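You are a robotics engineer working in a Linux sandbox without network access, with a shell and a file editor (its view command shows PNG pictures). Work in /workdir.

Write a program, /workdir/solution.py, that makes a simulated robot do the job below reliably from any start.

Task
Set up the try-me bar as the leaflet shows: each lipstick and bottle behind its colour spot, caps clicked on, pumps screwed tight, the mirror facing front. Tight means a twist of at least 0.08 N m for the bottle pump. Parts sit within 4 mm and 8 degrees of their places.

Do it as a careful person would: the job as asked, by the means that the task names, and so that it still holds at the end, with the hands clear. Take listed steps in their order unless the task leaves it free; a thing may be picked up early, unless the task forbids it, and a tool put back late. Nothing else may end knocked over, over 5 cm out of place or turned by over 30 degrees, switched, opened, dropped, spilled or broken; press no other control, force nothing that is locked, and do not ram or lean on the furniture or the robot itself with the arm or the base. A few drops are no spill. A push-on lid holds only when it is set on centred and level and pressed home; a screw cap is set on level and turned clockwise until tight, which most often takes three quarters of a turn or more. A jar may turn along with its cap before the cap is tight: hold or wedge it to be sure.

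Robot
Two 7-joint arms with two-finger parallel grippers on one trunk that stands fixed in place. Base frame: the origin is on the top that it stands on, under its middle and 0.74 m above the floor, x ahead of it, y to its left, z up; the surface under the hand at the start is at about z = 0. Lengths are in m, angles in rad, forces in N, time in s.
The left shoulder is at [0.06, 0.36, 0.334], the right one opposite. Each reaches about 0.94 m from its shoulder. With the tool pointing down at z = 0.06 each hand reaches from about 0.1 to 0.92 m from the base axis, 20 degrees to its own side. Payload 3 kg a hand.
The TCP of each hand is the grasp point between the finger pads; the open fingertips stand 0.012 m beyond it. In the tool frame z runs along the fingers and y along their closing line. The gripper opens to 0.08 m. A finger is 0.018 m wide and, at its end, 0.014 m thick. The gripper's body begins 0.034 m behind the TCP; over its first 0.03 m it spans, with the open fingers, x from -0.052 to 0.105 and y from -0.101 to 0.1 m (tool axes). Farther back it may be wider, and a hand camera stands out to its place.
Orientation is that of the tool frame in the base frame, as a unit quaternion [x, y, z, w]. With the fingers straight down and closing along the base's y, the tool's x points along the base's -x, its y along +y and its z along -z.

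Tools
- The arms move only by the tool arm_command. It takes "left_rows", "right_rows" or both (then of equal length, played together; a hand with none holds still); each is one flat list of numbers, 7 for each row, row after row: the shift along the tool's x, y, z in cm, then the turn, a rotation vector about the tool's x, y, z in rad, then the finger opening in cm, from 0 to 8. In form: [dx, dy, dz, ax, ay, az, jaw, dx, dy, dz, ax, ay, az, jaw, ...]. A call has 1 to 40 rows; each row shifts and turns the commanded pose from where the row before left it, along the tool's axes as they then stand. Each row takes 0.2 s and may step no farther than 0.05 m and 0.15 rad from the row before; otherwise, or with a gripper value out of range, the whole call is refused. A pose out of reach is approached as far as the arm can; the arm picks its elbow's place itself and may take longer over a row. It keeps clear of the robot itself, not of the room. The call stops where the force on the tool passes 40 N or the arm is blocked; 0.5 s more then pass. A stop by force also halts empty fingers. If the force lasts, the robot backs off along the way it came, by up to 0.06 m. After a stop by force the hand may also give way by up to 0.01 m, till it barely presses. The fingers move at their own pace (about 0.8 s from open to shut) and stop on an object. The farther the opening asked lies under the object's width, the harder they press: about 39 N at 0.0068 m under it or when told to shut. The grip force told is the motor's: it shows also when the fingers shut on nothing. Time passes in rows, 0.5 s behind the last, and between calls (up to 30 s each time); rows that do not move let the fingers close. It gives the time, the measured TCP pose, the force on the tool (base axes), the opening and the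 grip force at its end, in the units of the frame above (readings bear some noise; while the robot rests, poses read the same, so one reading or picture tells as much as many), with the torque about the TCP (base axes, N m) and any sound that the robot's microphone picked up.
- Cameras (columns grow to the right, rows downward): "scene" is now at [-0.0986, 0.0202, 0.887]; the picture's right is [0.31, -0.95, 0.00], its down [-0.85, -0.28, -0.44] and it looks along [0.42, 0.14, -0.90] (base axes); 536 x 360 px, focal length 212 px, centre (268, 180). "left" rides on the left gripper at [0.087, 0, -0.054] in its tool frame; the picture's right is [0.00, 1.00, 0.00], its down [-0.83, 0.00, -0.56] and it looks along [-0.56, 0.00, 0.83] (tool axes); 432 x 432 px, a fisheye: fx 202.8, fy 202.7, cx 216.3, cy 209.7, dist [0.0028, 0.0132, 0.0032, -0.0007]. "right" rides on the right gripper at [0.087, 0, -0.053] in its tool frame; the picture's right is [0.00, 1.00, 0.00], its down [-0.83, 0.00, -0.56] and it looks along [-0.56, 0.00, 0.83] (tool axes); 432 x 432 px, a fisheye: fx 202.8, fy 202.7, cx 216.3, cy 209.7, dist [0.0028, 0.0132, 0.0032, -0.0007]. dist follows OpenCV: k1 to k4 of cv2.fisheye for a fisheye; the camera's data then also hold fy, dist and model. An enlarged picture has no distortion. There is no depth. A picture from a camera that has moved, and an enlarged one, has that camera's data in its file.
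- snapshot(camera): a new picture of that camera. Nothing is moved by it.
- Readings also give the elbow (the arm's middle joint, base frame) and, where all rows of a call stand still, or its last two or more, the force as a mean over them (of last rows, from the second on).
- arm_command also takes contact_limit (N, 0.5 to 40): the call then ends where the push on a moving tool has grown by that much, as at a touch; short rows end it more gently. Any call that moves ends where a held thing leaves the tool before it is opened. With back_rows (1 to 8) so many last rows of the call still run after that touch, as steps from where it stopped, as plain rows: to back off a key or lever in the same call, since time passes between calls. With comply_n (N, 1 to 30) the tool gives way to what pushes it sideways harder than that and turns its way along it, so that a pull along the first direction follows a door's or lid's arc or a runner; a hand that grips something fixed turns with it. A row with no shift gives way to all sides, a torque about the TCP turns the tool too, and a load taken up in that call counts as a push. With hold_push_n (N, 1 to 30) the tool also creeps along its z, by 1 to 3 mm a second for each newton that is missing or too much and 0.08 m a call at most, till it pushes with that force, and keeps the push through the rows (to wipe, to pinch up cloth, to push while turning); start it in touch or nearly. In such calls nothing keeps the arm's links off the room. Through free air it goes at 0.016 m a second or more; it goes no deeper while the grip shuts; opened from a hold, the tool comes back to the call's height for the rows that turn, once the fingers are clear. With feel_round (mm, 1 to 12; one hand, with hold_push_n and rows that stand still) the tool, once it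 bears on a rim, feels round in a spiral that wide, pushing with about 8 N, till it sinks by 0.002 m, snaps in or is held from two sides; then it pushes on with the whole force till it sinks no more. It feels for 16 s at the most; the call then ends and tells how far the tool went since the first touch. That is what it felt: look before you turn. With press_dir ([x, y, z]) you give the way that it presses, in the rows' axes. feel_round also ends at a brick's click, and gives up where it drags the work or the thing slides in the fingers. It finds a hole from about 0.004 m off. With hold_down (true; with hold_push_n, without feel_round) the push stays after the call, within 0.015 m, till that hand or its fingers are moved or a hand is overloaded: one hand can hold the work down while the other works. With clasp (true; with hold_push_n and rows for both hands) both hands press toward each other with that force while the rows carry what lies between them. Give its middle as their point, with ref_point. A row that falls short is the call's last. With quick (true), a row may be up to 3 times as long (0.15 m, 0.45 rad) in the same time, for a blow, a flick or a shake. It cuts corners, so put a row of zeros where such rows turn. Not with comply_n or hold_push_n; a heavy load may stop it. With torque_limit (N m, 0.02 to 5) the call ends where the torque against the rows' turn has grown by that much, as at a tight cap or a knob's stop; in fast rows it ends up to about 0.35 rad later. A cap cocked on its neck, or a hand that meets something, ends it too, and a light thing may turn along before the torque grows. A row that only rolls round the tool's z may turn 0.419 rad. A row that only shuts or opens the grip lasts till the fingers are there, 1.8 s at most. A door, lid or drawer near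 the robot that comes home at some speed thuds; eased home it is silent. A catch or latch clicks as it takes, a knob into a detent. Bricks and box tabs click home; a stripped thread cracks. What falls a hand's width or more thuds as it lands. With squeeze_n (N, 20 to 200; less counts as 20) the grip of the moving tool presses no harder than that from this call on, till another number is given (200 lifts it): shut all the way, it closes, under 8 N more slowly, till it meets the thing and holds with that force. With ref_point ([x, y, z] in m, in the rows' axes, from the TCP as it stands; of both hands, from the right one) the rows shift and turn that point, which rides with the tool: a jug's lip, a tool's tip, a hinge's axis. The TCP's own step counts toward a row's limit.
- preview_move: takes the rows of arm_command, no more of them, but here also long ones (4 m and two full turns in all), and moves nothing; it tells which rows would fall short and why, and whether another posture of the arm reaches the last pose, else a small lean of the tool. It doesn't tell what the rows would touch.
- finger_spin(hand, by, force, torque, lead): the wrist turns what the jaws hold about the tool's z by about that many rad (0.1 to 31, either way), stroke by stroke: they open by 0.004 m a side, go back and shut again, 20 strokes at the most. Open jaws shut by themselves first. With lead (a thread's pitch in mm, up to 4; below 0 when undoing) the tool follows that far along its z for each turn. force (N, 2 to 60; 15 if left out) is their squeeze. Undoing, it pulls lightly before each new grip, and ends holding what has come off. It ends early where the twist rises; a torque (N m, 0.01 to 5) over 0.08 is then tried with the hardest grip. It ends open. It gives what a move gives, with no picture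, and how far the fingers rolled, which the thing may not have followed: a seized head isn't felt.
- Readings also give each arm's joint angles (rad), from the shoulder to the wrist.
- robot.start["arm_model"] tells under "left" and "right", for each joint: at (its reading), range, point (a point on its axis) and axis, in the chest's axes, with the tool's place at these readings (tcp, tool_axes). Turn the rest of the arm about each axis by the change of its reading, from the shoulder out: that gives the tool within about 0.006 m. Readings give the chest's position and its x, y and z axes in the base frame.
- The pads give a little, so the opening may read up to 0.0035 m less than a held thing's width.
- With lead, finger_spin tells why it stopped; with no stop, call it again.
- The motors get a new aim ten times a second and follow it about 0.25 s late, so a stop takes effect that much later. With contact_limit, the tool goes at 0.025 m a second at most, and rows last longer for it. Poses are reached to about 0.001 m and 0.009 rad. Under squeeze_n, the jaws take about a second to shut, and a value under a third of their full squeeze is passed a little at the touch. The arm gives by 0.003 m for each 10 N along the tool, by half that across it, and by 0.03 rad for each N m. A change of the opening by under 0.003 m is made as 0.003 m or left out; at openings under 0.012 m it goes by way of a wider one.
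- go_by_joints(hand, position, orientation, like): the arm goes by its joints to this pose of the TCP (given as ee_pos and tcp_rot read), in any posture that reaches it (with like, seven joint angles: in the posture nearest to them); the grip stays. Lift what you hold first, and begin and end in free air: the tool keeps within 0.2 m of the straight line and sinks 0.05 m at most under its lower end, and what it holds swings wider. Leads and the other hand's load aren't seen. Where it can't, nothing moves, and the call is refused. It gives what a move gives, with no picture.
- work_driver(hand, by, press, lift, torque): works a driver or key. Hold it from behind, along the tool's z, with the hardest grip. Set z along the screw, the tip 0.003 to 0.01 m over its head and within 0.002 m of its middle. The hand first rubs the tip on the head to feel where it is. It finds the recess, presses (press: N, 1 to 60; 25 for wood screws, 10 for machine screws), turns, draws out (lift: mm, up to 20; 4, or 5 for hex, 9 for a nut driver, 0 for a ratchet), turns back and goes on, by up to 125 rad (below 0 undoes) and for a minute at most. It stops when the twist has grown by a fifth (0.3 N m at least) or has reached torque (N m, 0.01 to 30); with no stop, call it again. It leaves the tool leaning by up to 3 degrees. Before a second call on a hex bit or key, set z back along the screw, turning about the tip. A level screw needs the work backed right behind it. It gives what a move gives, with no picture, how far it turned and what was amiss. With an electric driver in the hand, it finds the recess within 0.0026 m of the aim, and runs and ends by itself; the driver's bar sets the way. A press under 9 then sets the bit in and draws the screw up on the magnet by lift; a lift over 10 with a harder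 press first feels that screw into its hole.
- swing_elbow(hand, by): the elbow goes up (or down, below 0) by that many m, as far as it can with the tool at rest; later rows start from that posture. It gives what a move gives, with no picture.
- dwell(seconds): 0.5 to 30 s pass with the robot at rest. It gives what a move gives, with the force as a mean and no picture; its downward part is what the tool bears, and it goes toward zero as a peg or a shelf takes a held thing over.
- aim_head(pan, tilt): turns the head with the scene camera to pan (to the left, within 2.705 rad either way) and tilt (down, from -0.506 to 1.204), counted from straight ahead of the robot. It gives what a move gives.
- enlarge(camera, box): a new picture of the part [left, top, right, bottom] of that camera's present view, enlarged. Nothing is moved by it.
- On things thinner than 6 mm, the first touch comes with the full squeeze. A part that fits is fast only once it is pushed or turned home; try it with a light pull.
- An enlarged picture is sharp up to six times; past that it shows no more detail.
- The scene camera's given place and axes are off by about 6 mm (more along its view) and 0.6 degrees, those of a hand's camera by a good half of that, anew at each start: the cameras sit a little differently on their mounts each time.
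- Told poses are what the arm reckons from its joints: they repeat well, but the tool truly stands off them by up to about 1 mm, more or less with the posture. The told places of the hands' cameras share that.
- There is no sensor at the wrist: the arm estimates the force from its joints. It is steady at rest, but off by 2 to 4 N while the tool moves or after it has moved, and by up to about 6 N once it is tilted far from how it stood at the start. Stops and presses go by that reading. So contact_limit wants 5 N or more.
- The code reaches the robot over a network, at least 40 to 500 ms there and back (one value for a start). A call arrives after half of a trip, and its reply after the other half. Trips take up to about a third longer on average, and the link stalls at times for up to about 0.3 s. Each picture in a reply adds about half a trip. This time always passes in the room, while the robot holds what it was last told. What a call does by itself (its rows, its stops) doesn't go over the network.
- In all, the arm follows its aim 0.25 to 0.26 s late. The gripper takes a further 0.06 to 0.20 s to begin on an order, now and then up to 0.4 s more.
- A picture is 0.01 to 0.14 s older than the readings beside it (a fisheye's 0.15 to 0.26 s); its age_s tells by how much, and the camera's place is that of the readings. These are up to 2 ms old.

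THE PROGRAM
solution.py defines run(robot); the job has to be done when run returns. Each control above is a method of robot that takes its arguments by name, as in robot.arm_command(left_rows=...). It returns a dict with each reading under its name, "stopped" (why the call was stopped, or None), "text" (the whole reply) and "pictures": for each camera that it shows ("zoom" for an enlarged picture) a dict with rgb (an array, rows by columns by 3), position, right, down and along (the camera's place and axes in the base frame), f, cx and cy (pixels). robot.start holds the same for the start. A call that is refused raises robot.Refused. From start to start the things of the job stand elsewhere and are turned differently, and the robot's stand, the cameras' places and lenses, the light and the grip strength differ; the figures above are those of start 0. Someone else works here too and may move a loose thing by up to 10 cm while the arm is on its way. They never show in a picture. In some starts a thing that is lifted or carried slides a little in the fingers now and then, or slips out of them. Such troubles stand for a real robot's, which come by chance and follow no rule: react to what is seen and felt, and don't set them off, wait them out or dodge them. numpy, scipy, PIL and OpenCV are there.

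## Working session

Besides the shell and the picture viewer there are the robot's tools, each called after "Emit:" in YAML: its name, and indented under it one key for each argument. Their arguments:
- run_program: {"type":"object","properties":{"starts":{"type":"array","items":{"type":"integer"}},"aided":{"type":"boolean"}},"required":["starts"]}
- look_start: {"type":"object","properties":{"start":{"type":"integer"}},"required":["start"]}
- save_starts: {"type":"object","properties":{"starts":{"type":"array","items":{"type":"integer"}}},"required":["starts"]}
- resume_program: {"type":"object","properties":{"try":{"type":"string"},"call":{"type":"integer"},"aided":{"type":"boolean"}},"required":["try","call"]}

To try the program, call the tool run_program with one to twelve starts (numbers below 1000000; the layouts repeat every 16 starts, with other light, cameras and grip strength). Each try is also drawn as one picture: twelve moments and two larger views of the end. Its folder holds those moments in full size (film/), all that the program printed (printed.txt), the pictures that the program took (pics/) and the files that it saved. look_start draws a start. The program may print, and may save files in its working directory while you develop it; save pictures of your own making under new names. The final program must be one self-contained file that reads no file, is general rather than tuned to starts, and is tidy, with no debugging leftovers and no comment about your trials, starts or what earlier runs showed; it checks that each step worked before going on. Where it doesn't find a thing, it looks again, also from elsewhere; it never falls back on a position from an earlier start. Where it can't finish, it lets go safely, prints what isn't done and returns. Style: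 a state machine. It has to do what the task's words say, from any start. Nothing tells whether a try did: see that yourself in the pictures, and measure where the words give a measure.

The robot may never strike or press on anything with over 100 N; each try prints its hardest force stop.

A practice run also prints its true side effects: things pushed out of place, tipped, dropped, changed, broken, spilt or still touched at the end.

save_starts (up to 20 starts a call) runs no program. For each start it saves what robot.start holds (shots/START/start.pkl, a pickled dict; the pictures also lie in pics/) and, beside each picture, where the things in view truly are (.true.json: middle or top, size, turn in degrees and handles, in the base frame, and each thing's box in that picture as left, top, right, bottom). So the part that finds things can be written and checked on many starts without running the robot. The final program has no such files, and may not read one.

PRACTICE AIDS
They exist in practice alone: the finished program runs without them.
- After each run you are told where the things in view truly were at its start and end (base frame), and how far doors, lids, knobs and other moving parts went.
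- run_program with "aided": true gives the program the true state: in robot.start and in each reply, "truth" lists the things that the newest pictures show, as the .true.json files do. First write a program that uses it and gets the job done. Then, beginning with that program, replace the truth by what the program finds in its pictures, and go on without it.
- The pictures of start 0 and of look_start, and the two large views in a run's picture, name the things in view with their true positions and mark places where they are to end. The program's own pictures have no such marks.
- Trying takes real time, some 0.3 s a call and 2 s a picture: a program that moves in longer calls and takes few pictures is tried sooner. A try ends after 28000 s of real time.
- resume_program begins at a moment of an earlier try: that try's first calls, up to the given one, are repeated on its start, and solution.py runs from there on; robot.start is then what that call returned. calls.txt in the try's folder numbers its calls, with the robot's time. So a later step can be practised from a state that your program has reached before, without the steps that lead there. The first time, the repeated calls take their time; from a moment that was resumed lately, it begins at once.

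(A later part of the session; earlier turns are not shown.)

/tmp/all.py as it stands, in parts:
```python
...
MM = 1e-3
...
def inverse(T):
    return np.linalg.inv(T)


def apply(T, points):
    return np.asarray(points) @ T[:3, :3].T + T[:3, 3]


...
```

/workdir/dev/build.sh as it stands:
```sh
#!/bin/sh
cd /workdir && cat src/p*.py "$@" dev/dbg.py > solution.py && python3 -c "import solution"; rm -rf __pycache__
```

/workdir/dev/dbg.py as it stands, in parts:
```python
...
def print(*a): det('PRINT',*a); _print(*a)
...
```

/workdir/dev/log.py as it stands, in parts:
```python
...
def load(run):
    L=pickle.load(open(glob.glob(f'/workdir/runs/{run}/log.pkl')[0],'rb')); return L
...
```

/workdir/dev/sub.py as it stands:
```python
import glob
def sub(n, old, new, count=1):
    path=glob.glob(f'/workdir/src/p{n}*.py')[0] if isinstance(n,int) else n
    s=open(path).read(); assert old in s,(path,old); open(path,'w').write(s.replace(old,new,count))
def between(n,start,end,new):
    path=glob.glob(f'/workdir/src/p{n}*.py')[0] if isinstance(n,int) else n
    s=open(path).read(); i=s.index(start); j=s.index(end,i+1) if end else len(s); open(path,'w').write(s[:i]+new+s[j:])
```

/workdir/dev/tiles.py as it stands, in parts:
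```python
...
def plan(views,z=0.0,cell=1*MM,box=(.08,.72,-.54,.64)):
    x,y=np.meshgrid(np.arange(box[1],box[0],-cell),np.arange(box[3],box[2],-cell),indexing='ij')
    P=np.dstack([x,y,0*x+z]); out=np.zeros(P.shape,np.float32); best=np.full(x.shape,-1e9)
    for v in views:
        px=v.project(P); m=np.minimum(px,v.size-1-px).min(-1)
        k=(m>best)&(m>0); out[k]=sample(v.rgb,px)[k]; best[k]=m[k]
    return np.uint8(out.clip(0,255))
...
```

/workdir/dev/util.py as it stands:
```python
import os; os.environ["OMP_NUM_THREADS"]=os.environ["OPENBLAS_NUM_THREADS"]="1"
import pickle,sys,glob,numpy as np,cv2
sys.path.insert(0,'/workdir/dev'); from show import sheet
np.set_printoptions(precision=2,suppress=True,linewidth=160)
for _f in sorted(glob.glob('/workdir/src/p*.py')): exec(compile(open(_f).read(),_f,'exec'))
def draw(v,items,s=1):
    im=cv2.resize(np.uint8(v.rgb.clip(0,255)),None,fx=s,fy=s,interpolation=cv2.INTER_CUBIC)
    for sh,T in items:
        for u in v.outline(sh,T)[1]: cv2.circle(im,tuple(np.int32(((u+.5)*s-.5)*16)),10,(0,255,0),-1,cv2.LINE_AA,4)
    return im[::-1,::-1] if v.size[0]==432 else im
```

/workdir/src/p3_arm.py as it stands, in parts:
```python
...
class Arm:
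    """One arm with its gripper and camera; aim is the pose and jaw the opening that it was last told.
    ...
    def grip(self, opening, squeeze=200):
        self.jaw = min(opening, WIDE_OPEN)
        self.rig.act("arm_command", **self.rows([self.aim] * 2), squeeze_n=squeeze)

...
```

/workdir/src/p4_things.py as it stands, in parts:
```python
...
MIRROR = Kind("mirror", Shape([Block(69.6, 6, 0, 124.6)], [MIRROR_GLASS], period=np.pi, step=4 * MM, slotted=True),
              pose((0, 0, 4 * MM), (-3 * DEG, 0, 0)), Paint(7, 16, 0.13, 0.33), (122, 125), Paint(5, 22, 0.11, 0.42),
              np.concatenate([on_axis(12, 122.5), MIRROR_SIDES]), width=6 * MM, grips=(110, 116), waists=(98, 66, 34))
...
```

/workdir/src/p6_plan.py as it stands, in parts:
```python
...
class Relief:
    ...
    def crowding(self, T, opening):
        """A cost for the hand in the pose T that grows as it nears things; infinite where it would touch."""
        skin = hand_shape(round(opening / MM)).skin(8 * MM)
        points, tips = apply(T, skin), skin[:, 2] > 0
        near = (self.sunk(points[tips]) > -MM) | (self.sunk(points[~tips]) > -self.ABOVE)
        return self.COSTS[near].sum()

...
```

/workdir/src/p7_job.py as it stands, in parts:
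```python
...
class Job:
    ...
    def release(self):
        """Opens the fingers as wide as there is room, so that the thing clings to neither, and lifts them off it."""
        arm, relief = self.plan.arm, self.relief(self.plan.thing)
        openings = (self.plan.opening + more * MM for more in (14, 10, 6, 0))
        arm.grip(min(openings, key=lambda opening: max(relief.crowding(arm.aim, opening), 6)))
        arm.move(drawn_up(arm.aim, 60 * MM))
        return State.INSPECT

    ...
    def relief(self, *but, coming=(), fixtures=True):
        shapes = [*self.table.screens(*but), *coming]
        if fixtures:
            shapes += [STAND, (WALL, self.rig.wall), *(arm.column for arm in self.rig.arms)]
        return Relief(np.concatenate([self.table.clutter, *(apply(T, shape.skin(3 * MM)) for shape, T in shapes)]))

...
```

```bash
cd /workdir; cp solution.py dev/old/final_032.py; ls runs/032_start200 runs/032_start200/film; tail -3 runs/032_start200/calls.txt; grep -c . runs/032_start200/calls.txt; grep -i -m5 "snap\|torque asked" runs/032_start200/calls.txt
```

```text
runs/032_start200:
calls.txt
film
film.png
pics
printed.txt
solution.py

runs/032_start200/film:
00_0s.png
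01_52s.png
02_93s.png
03_160s.png
04_267s.png
05_371s.png
06_588s.png
07_772s.png
08_951s.png
09_1177s.png
10_1376s.png
11_1617s.png
686 1612.3 s go_by_joints
687 1616.2 s go_by_joints
688 1616.7 s enlarge
688
2 1.8 s snapshot
3 2.5 s snapshot
4 3.1 s snapshot
```

View /workdir/runs/032_start200/film.png

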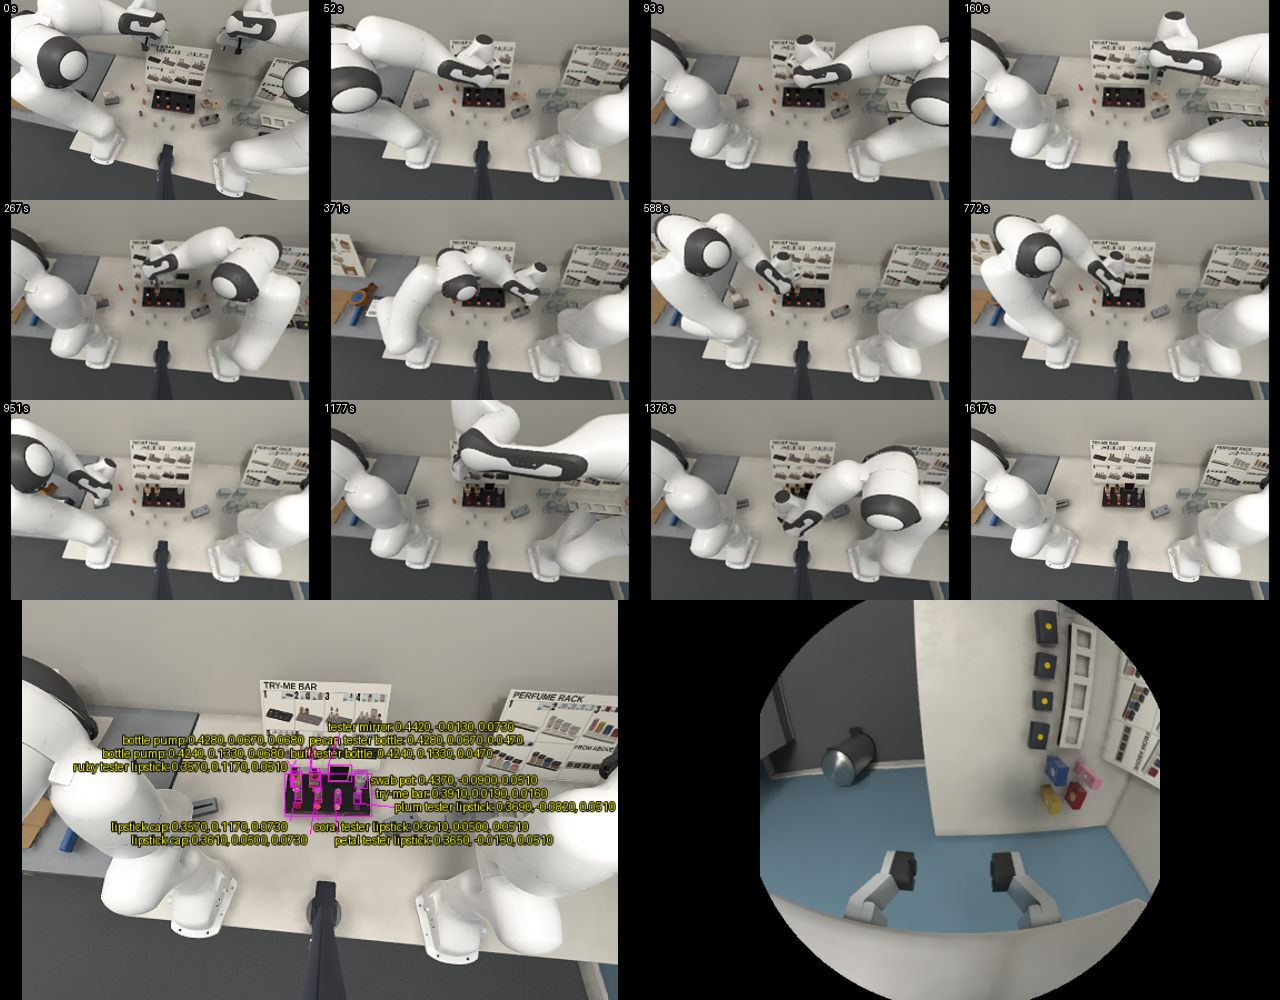

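```bash
cd /workdir; cat > dev/ends032.txt <<'E'
200 .391 .019 -87 | .357 .117 3 | .361 .05 -87 | .365 -.015 -86 | .369 -.082 93 | .424 .133 -86 | .428 .067 -176 | .442 -.013 -87 | .437 -.09 82
201 .348 -.021 -112 | .358 .081 69 | .334 .02 68 | .31 -.041 158 | .286 -.102 -111 | .427 .068 -110 | .403 .007 -110 | .383 -.074 -112 | .344 -.14 21
202 .357 .045 -85 | .32 .141 5 | .327 .075 -175 | .332 .01 -85 | .338 -.055 -175 | .387 .16 -83 | .393 .095 96 | .412 .013 -86 | .407 -.063 68
203 .333 .006 -94 | .312 .106 86 | .307 .041 176 | .303 -.025 86 | .298 -.09 -4 | .381 .115 177 | .376 .049 87 | .382 -.033 -94 | .364 -.109 -121
204 .369 .055 -85 | .334 .152 -85 | .339 .085 95 | .344 .02 4 | .349 -.045 -175 | .4 .17 -174 | .406 .104 -84 | .424 .023 -86 | .418 -.054 36
205 .305 .061 -90 | .278 .16 180 | .276 .093 0 | .277 .028 -90 | .276 -.038 0 | .345 .172 -89 | .345 .106 -89 | .353 .025 -90 | .344 -.052 111
206 .367 .017 -92 | .343 .117 -2 | .34 .051 88 | .339 -.014 88 | .336 -.08 -92 | .411 .128 89 | .409 .062 88 | .421 -.021 -92 | .404 -.096 -175
207 .327 .017 -92 | .303 .117 88 | .3 .052 -92 | .298 -.015 -2 | .296 -.08 178 | .37 .128 0 | .369 .062 -1 | .379 -.021 -91 | .364 -.096 77
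208 .369 .036 -95 | .35 .138 -94 | .344 .072 85 | .339 .006 175 | .333 -.06 85 | .418 .144 -94 | .413 .079 -94 | .418 -.004 -94 | .4 -.079 31
209 .366 .098 -84 | .328 .193 -84 | .335 .127 96 | .342 .062 6 | .349 -.004 -84 | .394 .214 -83 | .401 .148 -82 | .422 .067 -84 | .418 -.01 -12
E
python3 - <<'E'
import numpy as np,glob,cv2
P=[(-99,-28),(-33,-28),(33,-28),(99,-28),(-112,40),(-46,40),(36,52),(112,40)]
for l in open('dev/ends032.txt'):
    a=[np.array(p.split(),float) for p in l.split('|')]; s,x,y,t=a[0]; c,sn=np.cos(np.radians(t)),np.sin(np.radians(t))
    o=[]
    for (u,v,w),p in zip(a[1:],P):
        d=np.array([c*(u-x)+sn*(v-y),-sn*(u-x)+c*(v-y)])*1000-p
        o.append(f"({d[0]:+.1f},{d[1]:+.1f})/{(w-t+45)%90-45:+.0f}")
    print(int(s),*o)
ims=[]
for s in range(200,210):
    f=sorted(glob.glob(f'runs/032_start{s}/pics/*.png'))[-1]
    ims.append(cv2.resize(cv2.imread(f),(400,330)))
ims+= [ims[0]*0]*2
cv2.imwrite('v/a.png',np.vstack([np.hstack(ims[i:i+4]) for i in (0,4,8)]))
E
ls runs/032_start200/pics | head -12;  ls runs/032_start200/pics | wc -l
```

```text
200 (-0.6,-0.8)/+0 (+0.5,-0.3)/+0 (-0.4,+0.3)/+1 (+0.7,+0.7)/+0 (-0.1,-1.1)/+1 (+0.0,-0.5)/+1 (-1.4,-2.7)/+0 (-0.7,+0.2)/-11
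201 (+0.7,-0.9)/+1 (+0.2,-0.3)/+0 (-0.2,+0.3)/+0 (-0.7,+0.9)/+1 (-0.1,-0.1)/+2 (-0.6,+0.5)/+2 (+0.0,+0.3)/+0 (-0.2,+0.9)/+43
202 (+0.1,-0.5)/+0 (+0.5,+0.7)/+0 (-0.3,+0.0)/+0 (-1.0,+0.4)/+0 (+0.1,-0.1)/+2 (-0.7,+0.2)/+1 (+0.7,+0.0)/-1 (-0.1,+0.4)/-27
203 (+0.7,+0.1)/+0 (-0.1,-0.4)/+0 (+0.0,+0.2)/+0 (-0.8,-0.2)/+0 (-0.1,+0.3)/+1 (+0.1,-0.1)/+1 (-0.5,-0.4)/+0 (+0.6,-1.1)/-27
204 (-0.7,+1.6)/+0 (+0.5,+0.7)/+0 (-0.3,+0.0)/-1 (-1.1,-0.6)/+0 (+0.1,+0.9)/+1 (+0.4,+1.1)/+1 (+0.7,+0.0)/-1 (+0.9,-0.7)/+31
205 (+0.0,+1.0)/+0 (+1.0,-1.0)/+0 (+0.0,+0.0)/+0 (+0.0,-1.0)/+0 (+1.0,-0.0)/+1 (+1.0,-0.0)/+1 (+0.0,-4.0)/+0 (+1.0,-1.0)/+21
206 (-0.1,+0.5)/+0 (-0.0,-0.2)/+0 (-1.0,+1.1)/+0 (-1.0,+0.4)/+0 (-0.5,+0.1)/+1 (-0.4,+0.4)/+0 (+0.1,+3.3)/+0 (-0.4,+0.9)/+7
207 (-0.1,+0.5)/+0 (-1.0,-0.2)/+0 (-0.0,+0.1)/+0 (-1.0,+0.4)/+0 (-0.4,-0.9)/+2 (-0.4,+0.4)/+1 (+0.2,+1.3)/+1 (-0.4,+0.9)/-11
208 (-1.0,+0.2)/+1 (-0.7,-0.0)/+0 (-0.5,+0.7)/+0 (-0.2,+0.5)/+0 (+0.1,-0.6)/+1 (-0.7,+0.1)/+1 (-0.4,+0.3)/+1 (-0.1,+0.9)/+36
209 (+0.5,+0.1)/+0 (+0.9,+0.2)/+0 (+0.3,+0.4)/+0 (+0.7,+0.4)/+0 (-0.4,-0.0)/+1 (-0.1,+0.0)/+2 (+0.7,+0.5)/+0 (+0.8,+0.4)/-18
000_left.json
000_left.png
000_right.json
000_right.png
000_scene.json
000_scene.png
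002_scene.json
002_scene.png
003_left.json
003_left.png
004_right.json
004_right.png
322
```

View /workdir/v/a.png

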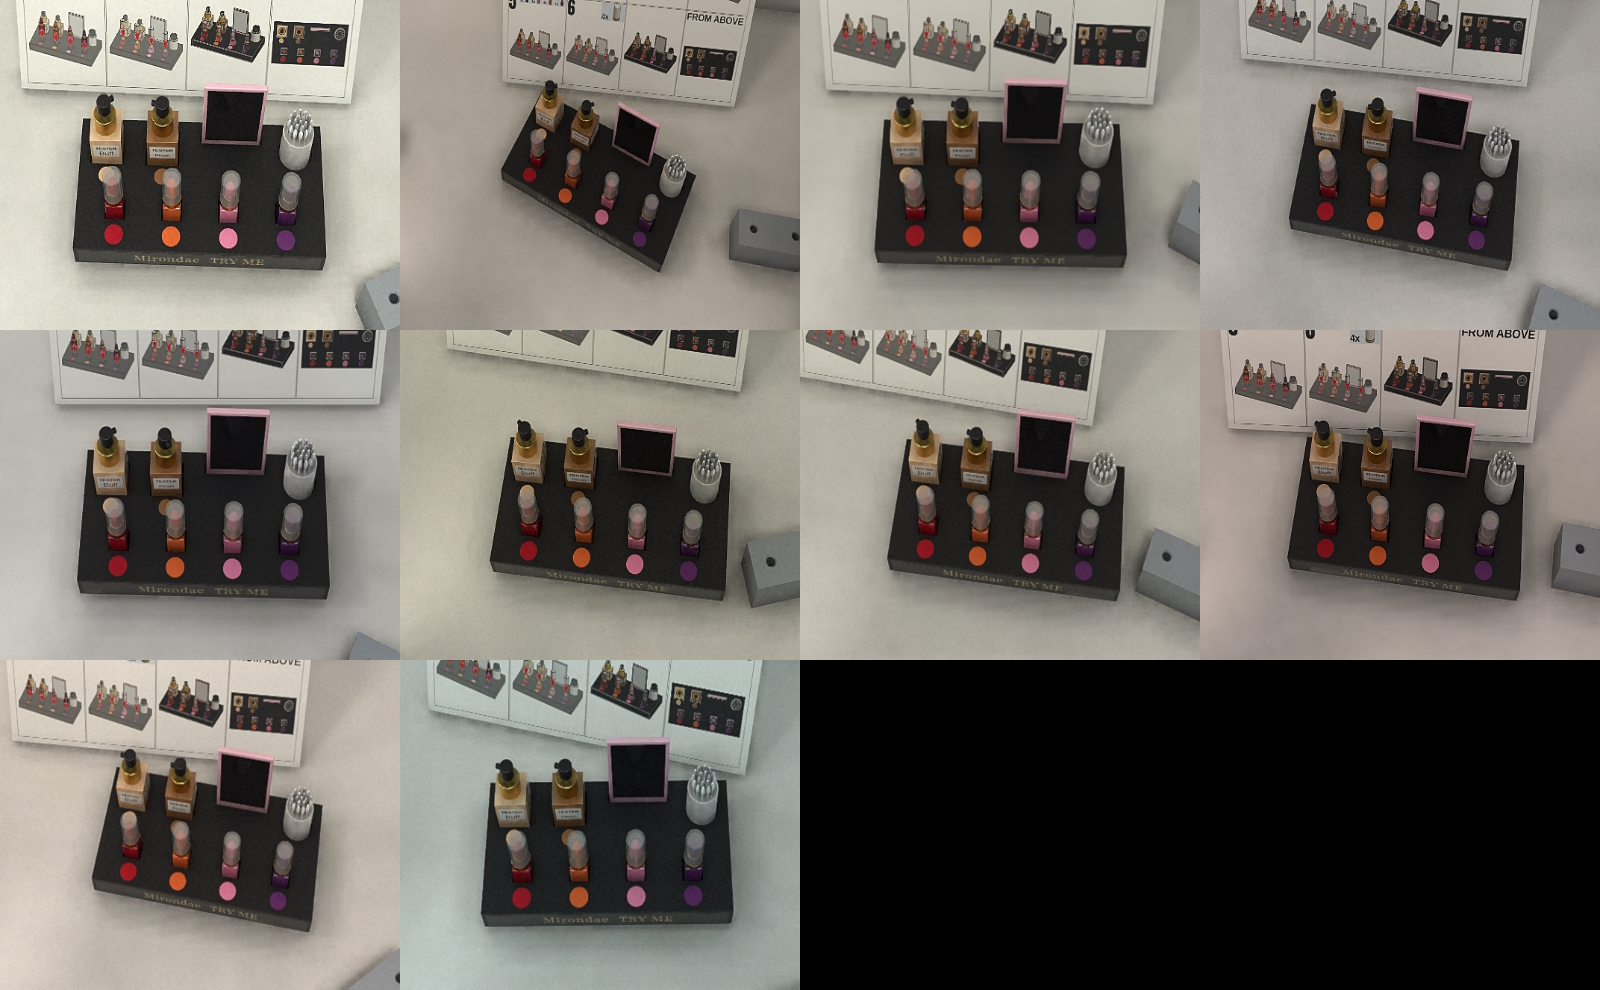

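```bash
cd /workdir/dev; cat log.py | head -30; cat > ml.py <<'E'
import pickle,glob,numpy as np,sys
first=True
for f in sorted(glob.glob('/workdir/runs/0[23]*/log.pkl')):
    L=pickle.load(open(f,'rb')); out=[]
    for i,e in enumerate(L):
        if 'truth' in e:
            d={t['name']:t for t in e['truth']}
            if 'tester mirror' in d and 'try-me bar' in d:
                m,b=d['tester mirror'],d['try-me bar']
                if first: print(m,b); first=False
                key=[k for k in b if 'turn' in k or 'yaw' in k][0]
                a=np.radians(b[key]); c,s=np.cos(a),np.sin(a); v=(np.array(m['centre'])-b['centre'])*1000
                p=(c*v[0]+s*v[1]-36,-s*v[0]+c*v[1]-52)
                if np.hypot(*p)<10 and m['centre'][2]<.076: out.append((round(p[0],1),round(p[1],1),m['tilt']))
    if out: print(f.split('/')[-2],*dict.fromkeys(out))
E
timeout 550 python3 ml.py | sed 's/np.float64//g' | cut -c1-700
```

```text
from util import *
KINDS=[t.kind for t in Table().things]
def load(run):
    L=pickle.load(open(glob.glob(f'/workdir/runs/{run}/log.pkl')[0],'rb')); return L
def view_of(e,screens=True):
    v=View(dict(e['pic'],rgb=cv2.imdecode(e['pic']['rgb'],1)),e['mend'],e['white'])
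    if 'tool' in e: v.screens=[(Shape(hand_shape(round(e['opening']/MM)).drawn),e['tool'])]
    return v
def items(e):
    it=[(k.shape,T) for k,T in zip(KINDS,e['things']) if T is not None]
    if e['in_hand'] is not None and 'tool' in e: it.append((KINDS[e['thing']].shape,e['tool']@e['in_hand']))
    return it
if __name__=='__main__':
    ims=[];lab=[]
    for spec in sys.argv[1].split(';'):
        run,ix=spec.split(':',1); L=load(run)
        for i in eval(ix,{'L':L,'tag':lambda t:[i for i,e in enumerate(L) if t in e['tag']]}):
            ims.append(draw(view_of(L[i]),items(L[i]) if len(sys.argv)<5 else [],float(sys.argv[3]))); lab.append(f"{i} {L[i]['tag']}")
    sheet(ims,'/workdir/v/a.png',int(sys.argv[2]),1,lab)
{'name': 'tester mirror', 'centre': [0.416, 0.469, 0.067], 'size': [0.07, 0.006, 0.125], 'yaw': -95.0, 'tilt': 3, 'foot_top_z': [0.004, 0.129]} {'name': 'try-me bar', 'centre': [0.369, 0.036, 0.016], 'size': [0.29, 0.144, 0.032], 'yaw': -95.0, 'tilt': 0, 'foot_top_z': [0.0, 0.032]}
021_start0 ((-0.2), (-1.7), 2)
021_start10 ((-1.3), (0.2), 0)
021_start11 ((0.5), (-0.3), 0)
021_start12 ((0.7), (0.0), 0)
021_start13 ((1.0), (3.0), 4)
021_start14 ((0.2), (1.3), 0)
021_start15 ((-0.7), (-2.7), 4)
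021_start3 ((0.7), (-0.9), 0)
021_start5 ((-0.3), (-0.7), 0)
021_start6 ((-1.4), (-0.0), 0)
021_start7 ((0.4), (-2.0), 2) ((0.4), (-2.0), 1)
021_start9 ((-1.3), (0.9), 0)
023_start16 ((-1.4), (0.2), 0)
024_start32 ((-0.4), (0.3), 0)
024_start34 ((0.2), (1.3), 2)
024_start36 ((0.6), (0.6), 0)
024_start38 ((0.5), (-0.5), 0)
024_start39 ((1.4), (-2.0), 2)
024_start40 ((-1.2), (0.3), 0)
028_start48 ((-1.2), (-2.8), 3)
028_start55 ((1.3), (0.0), 180)
028_start56 ((-0.1), (2.2), 2)
028_start57 ((-0.3), (1.2), 0)
030_start49 ((0.5), (-1.5), 2)
030_start50 ((0.3), (-1.7), 2)
030_start51 ((0.7), (-0.9), 0)
030_start53 ((0.7), (-0.6), 0)
030_start55 ((0.3), (-0.0), 0)
030_start58 ((-0.5), (-1.9), 2)
030_start59 ((0.3), (2.7), 3)
030_start61 ((1.0), (3.0), 3)
031_start64 ((-0.4), (0.3), 0)
031_start66 ((1.1), (2.3), 3)
031_start67 ((0.9), (2.1), 3) ((0.9), (2.1), 4) ((0.9), (3.1), 4)
031_start69 ((0.6), (0.4), 0)
031_start70 ((0.1), (-2.4), 3)
031_start73 ((-0.9), (-0.1), 0)
031_start74 ((-0.2), (2.1), 3)
031_start76 ((-0.2), (2.1), 1)
031_start79 ((-0.8), (1.3), 0)
```

```bash
cd /workdir/dev; cat drop3.py; python3 - <<'E'
from sub import *
sub(7,'''        """Opens the fingers as wide as there is room, so that the thing clings to neither, and lifts them off it."""
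''','''        """Opens the fingers as wide as there is room, so that the thing clings to neither, and lifts them off it.
        On the mirror they first close in once more, without a squeeze, to stand it straight in its slot."""
''')
sub(7,'''        arm.grip(min(openings, key=lambda opening: max(relief.crowding(arm.aim, opening), 6)))
''','''        wide = min(openings, key=lambda opening: max(relief.crowding(arm.aim, opening), 6))
        for opening in (wide, self.plan.width + 3 * MM, wide) if self.plan.place.kind is MIRROR else (wide,):
            arm.grip(opening)
''')
E
cat > mir.py <<'E'

# ---- harness: mirror only
_ls=leaflet_steps
def leaflet_steps(v,b): return [s for s in _ls(v,b) if s[0].kind is MIRROR]
_g=Arm.grip
def _g2(self,o,*a):
    _g(self,o,*a)
    if JOB[0].in_hand is not None and o>0:
        d={t['name']:t for t in self.rig.robot.snapshot(camera=self.side)['truth']}
        m=d.get('tester mirror')
        print('open',round(self.opening/MM,1),m and (np.round(apply(inverse(JOB[0].table.bar.pose),m['centre'])/MM-(36,52,0),1),m['tilt']))
Arm.grip=_g2
E
./build.sh dev/mir.py
```

```text
# ---- dev harness: drop the mirror on purpose, again and again
import random as _random
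TRUTH=('inspect','measure_load')
_carry=Job.carry
def _truth(j):
    out=[]
    for cam in ('scene','left') if 'truth' in j.rig.robot.start else ():
        for t in j.rig.robot.snapshot(camera=cam)['truth']:
            if not any(t['name']==u['name'] and norm(np.array(t['centre'])-u['centre'])<.004 for u in out): out.append(t)
    return out
def _lying(j): return ' '.join(f"{t['name'].split()[0][:3]}.{t['name'].split()[-1][:3]}{np.round(np.array(t['centre'])/MM,1)}/{t['tilt']}" for t in _truth(j) if t['tilt']>7 and t['name'].split()[-1] in('bottle','pump','pot','mirror','lipstick','cap'))
def _drop(j):
    p=j.plan; arm=p.arm; R=j.__dict__.setdefault('rnd',_random.Random(int(j.table.bar.pose[0,3]*1e8))); kind=p.thing.kind
    if kind is not MIRROR or p.place not in j.places or lean_of(p.thing.trace)>.2 or j.__dict__.get('drops',0)>=4 or j.rig.readings['t']>1700: return _carry(j)
    j.drops=j.__dict__.get('drops',0)+1; p.thing.moves=0; p.place.setbacks=0; p.thing.misses=0
    path=j.way(arm,arm.aim,raised(p.goal,p.place.entry+20*MM)@inverse(j.in_hand),(kind.shape,j.in_hand),0.035)
    k=min(R.choice([1,1,1,2,2,2,3,3,5,7]),len(path)-1); path=path[:k+2]
    rows=arm.rows(path); r=list(rows.values())[0]
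    for i in range(k,len(path)): r[7*i+6]=min(p.width*100+.6,8)
    j.rig.act('arm_command',**rows); arm.aim=arm.tool; j.rig.act('dwell',seconds=3)
    print('DROP',kind.name,'row',k,_lying(j))
    raise Setback('lost')
Job.carry=_drop
_choose=Job.choose
def choose(j):
    for p in j.places:
        if p.kind is not MIRROR: p.setbacks=99
    if any(t.fallen for t in j.wanted(j.places)): det('  TRUE',_lying(j))
    return _choose(j) if j.rig.readings['t']<2400 else State.FINISH
Job.choose=choose
Place.name=property(lambda p:p.kind.name[:3])
```

Emit:
run_program:
  starts: [205,206,200,13,15,67]
  aided: true

```text
start 205: the program ran to its end; ended at 243 s after 132 calls; force stops 0; side effects: none; picture: runs/033_start205/film.png
truly, at the start (base frame, m): try-me bar middle [0.305, 0.061, 0.016], turned -90.0 degrees; ruby tester lipstick middle [0.345, 0.367, 0.035], turned -94.0 degrees; coral tester lipstick middle [0.302, 0.312, 0.035], turned -129.0 degrees; petal tester lipstick middle [0.423, 0.26, 0.035], turned -86.0 degrees; plum tester lipstick middle [0.229, 0.271, 0.035], turned 61.0 degrees; buff tester bottle middle [0.36, -0.22, 0.037], turned -87.0 degrees; pecan tester bottle middle [0.427, -0.043, 0.037], turned -59.0 degrees; tester mirror middle [0.285, 0.478, 0.067], turned -80.0 degrees; swab pot middle [0.431, -0.157, 0.039], turned 110.0 degrees; lipstick cap middle [0.137, 0.096, 0.021], turned 89.0 degrees; lipstick cap middle [0.195, 0.194, 0.021], turned 75.0 degrees; lipstick cap middle [0.181, 0.085, 0.021], turned 75.0 degrees; lipstick cap middle [0.159, -0.009, 0.021], turned 70.0 degrees; bottle pump middle [0.259, -0.134, 0.052], turned -73.0 degrees; bottle pump middle [0.278, -0.196, 0.052], turned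 -73.0 degrees; try-me bar leaflet middle [0.588, 0.108, 0.133], turned -92.0 degrees
truly, at the end (base frame, m): try-me bar middle [0.305, 0.061, 0.016], turned -90.0 degrees; ruby tester lipstick middle [0.345, 0.367, 0.035], turned -94.0 degrees; coral tester lipstick middle [0.302, 0.312, 0.035], turned -129.0 degrees; petal tester lipstick middle [0.423, 0.26, 0.035], turned -86.0 degrees; plum tester lipstick middle [0.229, 0.271, 0.035], turned 61.0 degrees; buff tester bottle middle [0.36, -0.22, 0.037], turned -87.0 degrees; pecan tester bottle middle [0.427, -0.043, 0.037], turned -59.0 degrees; tester mirror middle [0.354, 0.024, 0.073], turned -90.0 degrees; swab pot middle [0.431, -0.157, 0.039], turned 110.0 degrees; lipstick cap middle [0.137, 0.096, 0.021], turned 89.0 degrees; lipstick cap middle [0.195, 0.194, 0.021], turned 75.0 degrees; lipstick cap middle [0.181, 0.085, 0.021], turned 75.0 degrees; lipstick cap middle [0.159, -0.009, 0.021], turned 70.0 degrees; bottle pump middle [0.259, -0.134, 0.052], turned -73.0 degrees; bottle pump middle [0.278, -0.196, 0.052], turned -73.0 degrees; shipping label middle [0.17, 0.74, 0.075], turned -90.0 degrees
open 79.5 (array([-0.6, -2.1, 73. ]), 2)
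open 72.6 (array([-0.6, -2.1, 73. ]), 2)
open 79.5 (array([-0.6, -2.1, 73. ]), 2)
The try-me bar is set up.

start 206: the program ran to its end; ended at 245 s after 129 calls; force stops 0; side effects: none; picture: runs/033_start206/film.png
truly, at the start (base frame, m): try-me bar middle [0.367, 0.017, 0.016], turned -92.0 degrees; ruby tester lipstick middle [0.386, 0.346, 0.035], turned -88.0 degrees; coral tester lipstick middle [0.276, 0.275, 0.035], turned -138.0 degrees; petal tester lipstick middle [0.302, 0.2, 0.035], turned 51.0 degrees; plum tester lipstick middle [0.38, 0.261, 0.035], turned 74.0 degrees; buff tester bottle middle [0.412, -0.261, 0.037], turned -90.0 degrees; pecan tester bottle middle [0.394, -0.172, 0.037], turned -86.0 degrees; tester mirror middle [0.426, 0.443, 0.067], turned -94.0 degrees; swab pot middle [0.523, -0.137, 0.039], turned -84.0 degrees; lipstick cap middle [0.161, 0.082, 0.021], turned -74.0 degrees; lipstick cap middle [0.246, 0.085, 0.021], turned 62.0 degrees; lipstick cap middle [0.247, 0.033, 0.021], turned 74.0 degrees; lipstick cap middle [0.192, -0.063, 0.021], turned 114.0 degrees; bottle pump middle [0.323, -0.178, 0.052], turned -108.0 degrees; bottle pump middle [0.303, -0.239, 0.052], turned -108.0 degrees; try-me bar leaflet middle [0.611, 0.114, 0.133], turned -94.0 degrees
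truly, at the end (base frame, m): try-me bar middle [0.367, 0.017, 0.016], turned -92.0 degrees; ruby tester lipstick middle [0.386, 0.346, 0.035], turned -88.0 degrees; coral tester lipstick middle [0.276, 0.275, 0.035], turned -138.0 degrees; petal tester lipstick middle [0.302, 0.2, 0.035], turned 51.0 degrees; plum tester lipstick middle [0.38, 0.261, 0.035], turned 74.0 degrees; buff tester bottle middle [0.412, -0.261, 0.037], turned -90.0 degrees; pecan tester bottle middle [0.394, -0.172, 0.037], turned -86.0 degrees; tester mirror middle [0.419, -0.02, 0.073], turned -92.0 degrees; swab pot middle [0.523, -0.137, 0.039], turned -84.0 degrees; lipstick cap middle [0.161, 0.082, 0.021], turned -74.0 degrees; lipstick cap middle [0.246, 0.085, 0.021], turned 62.0 degrees; lipstick cap middle [0.247, 0.033, 0.021], turned 74.0 degrees; lipstick cap middle [0.192, -0.063, 0.021], turned 114.0 degrees; bottle pump middle [0.323, -0.178, 0.052], turned -108.0 degrees; bottle pump middle [0.303, -0.239, 0.052], turned -108.0 degrees
open 29.8 (array([ 0.2,  1. , 73. ]), 0)
open 9.4 (array([ 0.2,  1. , 73. ]), 0)
open 30.5 (array([ 0.2,  1. , 73. ]), 0)
The try-me bar is set up.

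start 200: the program ran to its end; ended at 311 s after 137 calls; force stops 0; side effects: none; picture: runs/033_start200/film.png
truly, at the start (base frame, m): try-me bar middle [0.391, 0.019, 0.016], turned -87.0 degrees; ruby tester lipstick middle [0.435, 0.333, 0.035], turned -43.0 degrees; coral tester lipstick middle [0.339, 0.219, 0.035], turned -108.0 degrees; petal tester lipstick middle [0.446, 0.216, 0.035], turned -60.0 degrees; plum tester lipstick middle [0.247, 0.215, 0.035], turned -66.0 degrees; buff tester bottle middle [0.407, -0.254, 0.037], turned -88.0 degrees; pecan tester bottle middle [0.41, -0.195, 0.037], turned -61.0 degrees; tester mirror middle [0.307, 0.444, 0.067], turned -68.0 degrees; swab pot middle [0.506, -0.217, 0.039], turned 93.0 degrees; lipstick cap middle [0.198, 0.107, 0.021], turned 113.0 degrees; lipstick cap middle [0.2, -0.005, 0.021], turned 118.0 degrees; lipstick cap middle [0.246, 0.064, 0.021], turned -1.0 degrees; lipstick cap middle [0.243, -0.132, 0.021], turned 121.0 degrees; bottle pump middle [0.283, -0.199, 0.052], turned -64.0 degrees; bottle pump middle [0.311, -0.257, 0.052], turned -64.0 degrees; try-me bar leaflet middle [0.606, 0.051, 0.133], turned -87.0 degrees
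truly, at the end (base frame, m): try-me bar middle [0.391, 0.019, 0.016], turned -87.0 degrees; ruby tester lipstick middle [0.435, 0.333, 0.035], turned -43.0 degrees; coral tester lipstick middle [0.339, 0.219, 0.035], turned -108.0 degrees; petal tester lipstick middle [0.446, 0.216, 0.035], turned -60.0 degrees; plum tester lipstick middle [0.247, 0.215, 0.035], turned -66.0 degrees; buff tester bottle middle [0.407, -0.254, 0.037], turned -88.0 degrees; pecan tester bottle middle [0.41, -0.195, 0.037], turned -61.0 degrees; tester mirror middle [0.445, -0.013, 0.073], turned -86.0 degrees; swab pot middle [0.506, -0.217, 0.039], turned 93.0 degrees; lipstick cap middle [0.198, 0.107, 0.021], turned 113.0 degrees; lipstick cap middle [0.2, -0.005, 0.021], turned 118.0 degrees; lipstick cap middle [0.246, 0.064, 0.021], turned -1.0 degrees; lipstick cap middle [0.243, -0.132, 0.021], turned 121.0 degrees; bottle pump middle [0.283, -0.199, 0.052], turned -64.0 degrees; bottle pump middle [0.311, -0.257, 0.052], turned -64.0 degrees
open 29.6 (array([-0.7, -0.6, 73. ]), 0)
open 9.5 (array([-0.7, -0.6, 73. ]), 0)
open 30.6 (array([-0.7, -0.6, 73. ]), 0)
The try-me bar is set up.

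start 13: the program ran to its end; ended at 272 s after 120 calls; force stops 0; side effects: none; picture: runs/033_start13/film.png
truly, at the start (base frame, m): try-me bar middle [0.305, 0.061, 0.016], turned -90.0 degrees; ruby tester lipstick middle [0.345, 0.367, 0.035], turned -94.0 degrees; coral tester lipstick middle [0.302, 0.312, 0.035], turned -129.0 degrees; petal tester lipstick middle [0.423, 0.26, 0.035], turned -86.0 degrees; plum tester lipstick middle [0.229, 0.271, 0.035], turned 61.0 degrees; buff tester bottle middle [0.36, -0.22, 0.037], turned -87.0 degrees; pecan tester bottle middle [0.427, -0.043, 0.037], turned -59.0 degrees; tester mirror middle [0.285, 0.478, 0.067], turned -80.0 degrees; swab pot middle [0.431, -0.157, 0.039], turned 110.0 degrees; lipstick cap middle [0.195, 0.194, 0.021], turned 75.0 degrees; lipstick cap middle [0.181, 0.085, 0.021], turned 75.0 degrees; lipstick cap middle [0.159, -0.009, 0.021], turned 70.0 degrees; bottle pump middle [0.259, -0.134, 0.052], turned -73.0 degrees; bottle pump middle [0.278, -0.196, 0.052], turned -73.0 degrees; try-me bar leaflet middle [0.588, 0.108, 0.133], turned -92.0 degrees; mirror rest middle [0.282, 0.477, 0.011], turned -80.0 degrees
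truly, at the end (base frame, m): try-me bar middle [0.305, 0.061, 0.016], turned -90.0 degrees; ruby tester lipstick middle [0.345, 0.367, 0.035], turned -94.0 degrees; coral tester lipstick middle [0.302, 0.312, 0.035], turned -129.0 degrees; petal tester lipstick middle [0.423, 0.26, 0.035], turned -86.0 degrees; plum tester lipstick middle [0.229, 0.271, 0.035], turned 61.0 degrees; buff tester bottle middle [0.36, -0.22, 0.037], turned -87.0 degrees; pecan tester bottle middle [0.427, -0.043, 0.037], turned -59.0 degrees; tester mirror middle [0.36, 0.024, 0.073], turned -90.0 degrees; swab pot middle [0.431, -0.157, 0.039], turned 110.0 degrees; lipstick cap middle [0.137, 0.096, 0.021], turned 89.0 degrees; lipstick cap middle [0.195, 0.194, 0.021], turned 75.0 degrees; lipstick cap middle [0.181, 0.085, 0.021], turned 75.0 degrees; lipstick cap middle [0.159, -0.009, 0.021], turned 70.0 degrees; bottle pump middle [0.259, -0.134, 0.052], turned -73.0 degrees; bottle pump middle [0.278, -0.196, 0.052], turned -73.0 degrees; shipping label middle [0.17, 0.74, 0.075], turned -90.0 degrees
open 79.8 (array([-0.5,  3.9, 73. ]), 3)
open 72.6 (array([-0.5,  3.9, 73. ]), 3)
open 79.8 (array([-0.5,  3.9, 73. ]), 3)
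The try-me bar is set up.

start 15: the program ran to its end; ended at 295 s after 135 calls; force stops 0; side effects: none; picture: runs/033_start15/film.png
truly, at the start (base frame, m): try-me bar middle [0.327, 0.017, 0.016], turned -92.0 degrees; ruby tester lipstick middle [0.358, 0.317, 0.035], turned -74.0 degrees; coral tester lipstick middle [0.201, 0.173, 0.035], turned -133.0 degrees; petal tester lipstick middle [0.325, 0.192, 0.035], turned -91.0 degrees; plum tester lipstick middle [0.222, 0.234, 0.035], turned -78.0 degrees; buff tester bottle middle [0.512, -0.255, 0.037], turned 33.0 degrees; pecan tester bottle middle [0.37, -0.201, 0.037], turned -50.0 degrees; tester mirror middle [0.281, 0.355, 0.067], turned -97.0 degrees; swab pot middle [0.41, -0.27, 0.039], turned 108.0 degrees; bottle pump middle [0.294, -0.194, 0.052], turned -95.0 degrees; bottle pump middle [0.289, -0.258, 0.052], turned -95.0 degrees; try-me bar leaflet middle [0.525, 0.07, 0.133], turned -87.0 degrees; pump holder middle [0.292, -0.226, 0.028], turned -95.0 degrees; broad security case middle [0.395, -0.44, 0.038], turned -86.0 degrees; tall security case middle [0.285, -0.46, 0.054], turned -84.0 degrees; slim security case middle [0.395, -0.545, 0.046], turned -98.0 degrees
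truly, at the end (base frame, m): try-me bar middle [0.327, 0.017, 0.016], turned -92.0 degrees; ruby tester lipstick middle [0.358, 0.317, 0.035], turned -74.0 degrees; coral tester lipstick middle [0.201, 0.173, 0.035], turned -133.0 degrees; petal tester lipstick middle [0.325, 0.192, 0.035], turned -91.0 degrees; plum tester lipstick middle [0.222, 0.234, 0.035], turned -78.0 degrees; buff tester bottle middle [0.512, -0.255, 0.037], turned 33.0 degrees; pecan tester bottle middle [0.37, -0.201, 0.037], turned -50.0 degrees; tester mirror middle [0.375, -0.02, 0.073], turned -92.0 degrees; swab pot middle [0.41, -0.27, 0.039], turned 108.0 degrees; lipstick cap middle [0.116, 0.03, 0.021], turned 82.0 degrees; lipstick cap middle [0.173, 0.065, 0.021], turned 69.0 degrees; lipstick cap middle [0.176, 0.021, 0.021], turned -35.0 degrees; lipstick cap middle [0.11, -0.034, 0.021], turned -122.0 degrees; bottle pump middle [0.294, -0.194, 0.052], turned -95.0 degrees; bottle pump middle [0.289, -0.258, 0.052], turned -95.0 degrees
open 79.7 (array([ 2. , -4.1, 72. ]), 4)
open 72.6 (array([ 2. , -4.1, 73. ]), 4)
open 79.7 (array([ 2. , -4.1, 73. ]), 4)
The try-me bar is set up.

start 67: the program ran to its end; ended at 241 s after 128 calls; force stops 0; side effects: none; picture: runs/033_start67/film.png
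truly, at the start (base frame, m): try-me bar middle [0.35, 0.051, 0.016], turned -87.0 degrees; ruby tester lipstick middle [0.242, 0.251, 0.035], turned -95.0 degrees; coral tester lipstick middle [0.2, 0.199, 0.035], turned -167.0 degrees; petal tester lipstick middle [0.291, 0.259, 0.035], turned 40.0 degrees; plum tester lipstick middle [0.274, 0.346, 0.035], turned -51.0 degrees; buff tester bottle middle [0.35, -0.312, 0.037], turned -110.0 degrees; pecan tester bottle middle [0.359, -0.146, 0.037], turned -80.0 degrees; tester mirror middle [0.392, 0.463, 0.067], turned -94.0 degrees; swab pot middle [0.544, -0.166, 0.039], turned 125.0 degrees; lipstick cap middle [0.143, 0.128, 0.021], turned 42.0 degrees; lipstick cap middle [0.216, 0.109, 0.021], turned 92.0 degrees; lipstick cap middle [0.183, 0.039, 0.021], turned 67.0 degrees; lipstick cap middle [0.203, -0.005, 0.021], turned 87.0 degrees; bottle pump middle [0.274, -0.15, 0.052], turned -87.0 degrees; bottle pump middle [0.278, -0.214, 0.052], turned -87.0 degrees; try-me bar leaflet middle [0.566, 0.129, 0.133], turned -88.0 degrees
truly, at the end (base frame, m): try-me bar middle [0.35, 0.051, 0.016], turned -87.0 degrees; ruby tester lipstick middle [0.242, 0.251, 0.035], turned -95.0 degrees; coral tester lipstick middle [0.2, 0.199, 0.035], turned -167.0 degrees; petal tester lipstick middle [0.291, 0.259, 0.035], turned 40.0 degrees; plum tester lipstick middle [0.274, 0.346, 0.035], turned -51.0 degrees; buff tester bottle middle [0.35, -0.312, 0.037], turned -110.0 degrees; pecan tester bottle middle [0.359, -0.146, 0.037], turned -80.0 degrees; tester mirror middle [0.401, 0.018, 0.073], turned -87.0 degrees; swab pot middle [0.544, -0.166, 0.039], turned 125.0 degrees; lipstick cap middle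 [0.143, 0.128, 0.021], turned 42.0 degrees; lipstick cap middle [0.216, 0.109, 0.021], turned 92.0 degrees; lipstick cap middle [0.183, 0.039, 0.021], turned 67.0 degrees; lipstick cap middle [0.203, -0.005, 0.021], turned 87.0 degrees; bottle pump middle [0.274, -0.15, 0.052], turned -87.0 degrees; bottle pump middle [0.278, -0.214, 0.052], turned -87.0 degrees
open 29.8 (array([ 0.2,  0.8, 73. ]), 2)
open 9.5 (array([ 0.1, -1.2, 73. ]), 0)
open 29.5 (array([ 0. , -3.2, 73. ]), 2)
The try-me bar is set up.
```

```bash
cd /workdir/dev; cat util.py | head -30; cat ../runs/032_start205/pics/$(ls ../runs/032_start205/pics | grep json | tail -1); echo; ls ../runs/032_start205/pics | grep png | head -24 | tr '\n' ' ';  ls ../runs/032_start205/pics | grep png | tail -8 | tr '\n' ' '
```

```text
import os; os.environ["OMP_NUM_THREADS"]=os.environ["OPENBLAS_NUM_THREADS"]="1"
import pickle,sys,glob,numpy as np,cv2
sys.path.insert(0,'/workdir/dev'); from show import sheet
np.set_printoptions(precision=2,suppress=True,linewidth=160)
for _f in sorted(glob.glob('/workdir/src/p*.py')): exec(compile(open(_f).read(),_f,'exec'))
def draw(v,items,s=1):
    im=cv2.resize(np.uint8(v.rgb.clip(0,255)),None,fx=s,fy=s,interpolation=cv2.INTER_CUBIC)
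    for sh,T in items:
        for u in v.outline(sh,T)[1]: cv2.circle(im,tuple(np.int32(((u+.5)*s-.5)*16)),10,(0,255,0),-1,cv2.LINE_AA,4)
    return im[::-1,::-1] if v.size[0]==432 else im
{"position": [-0.0932, 0.0067, 0.8893], "right": [0.0992, -0.9951, 0.0], "down": [-0.8778, -0.0875, -0.471], "along": [0.4687, 0.0467, -0.8821], "f": 1001.9, "cx": 301.0, "cy": 146.4, "age_s": 0.104}
000_left.png 000_right.png 000_scene.png 002_scene.png 003_left.png 004_right.png 013_zoom.png 014_zoom.png 020_zoom.png 023_zoom.png 025_zoom.png 028_zoom.png 030_zoom.png 040_zoom.png 043_zoom.png 045_zoom.png 048_zoom.png 050_zoom.png 056_zoom.png 061_zoom.png 064_zoom.png 066_zoom.png 069_zoom.png 071_zoom.png 724_zoom.png 734_zoom.png 736_zoom.png 737_zoom.png 749_zoom.png 751_zoom.png 753_zoom.png 757_zoom.png 
```

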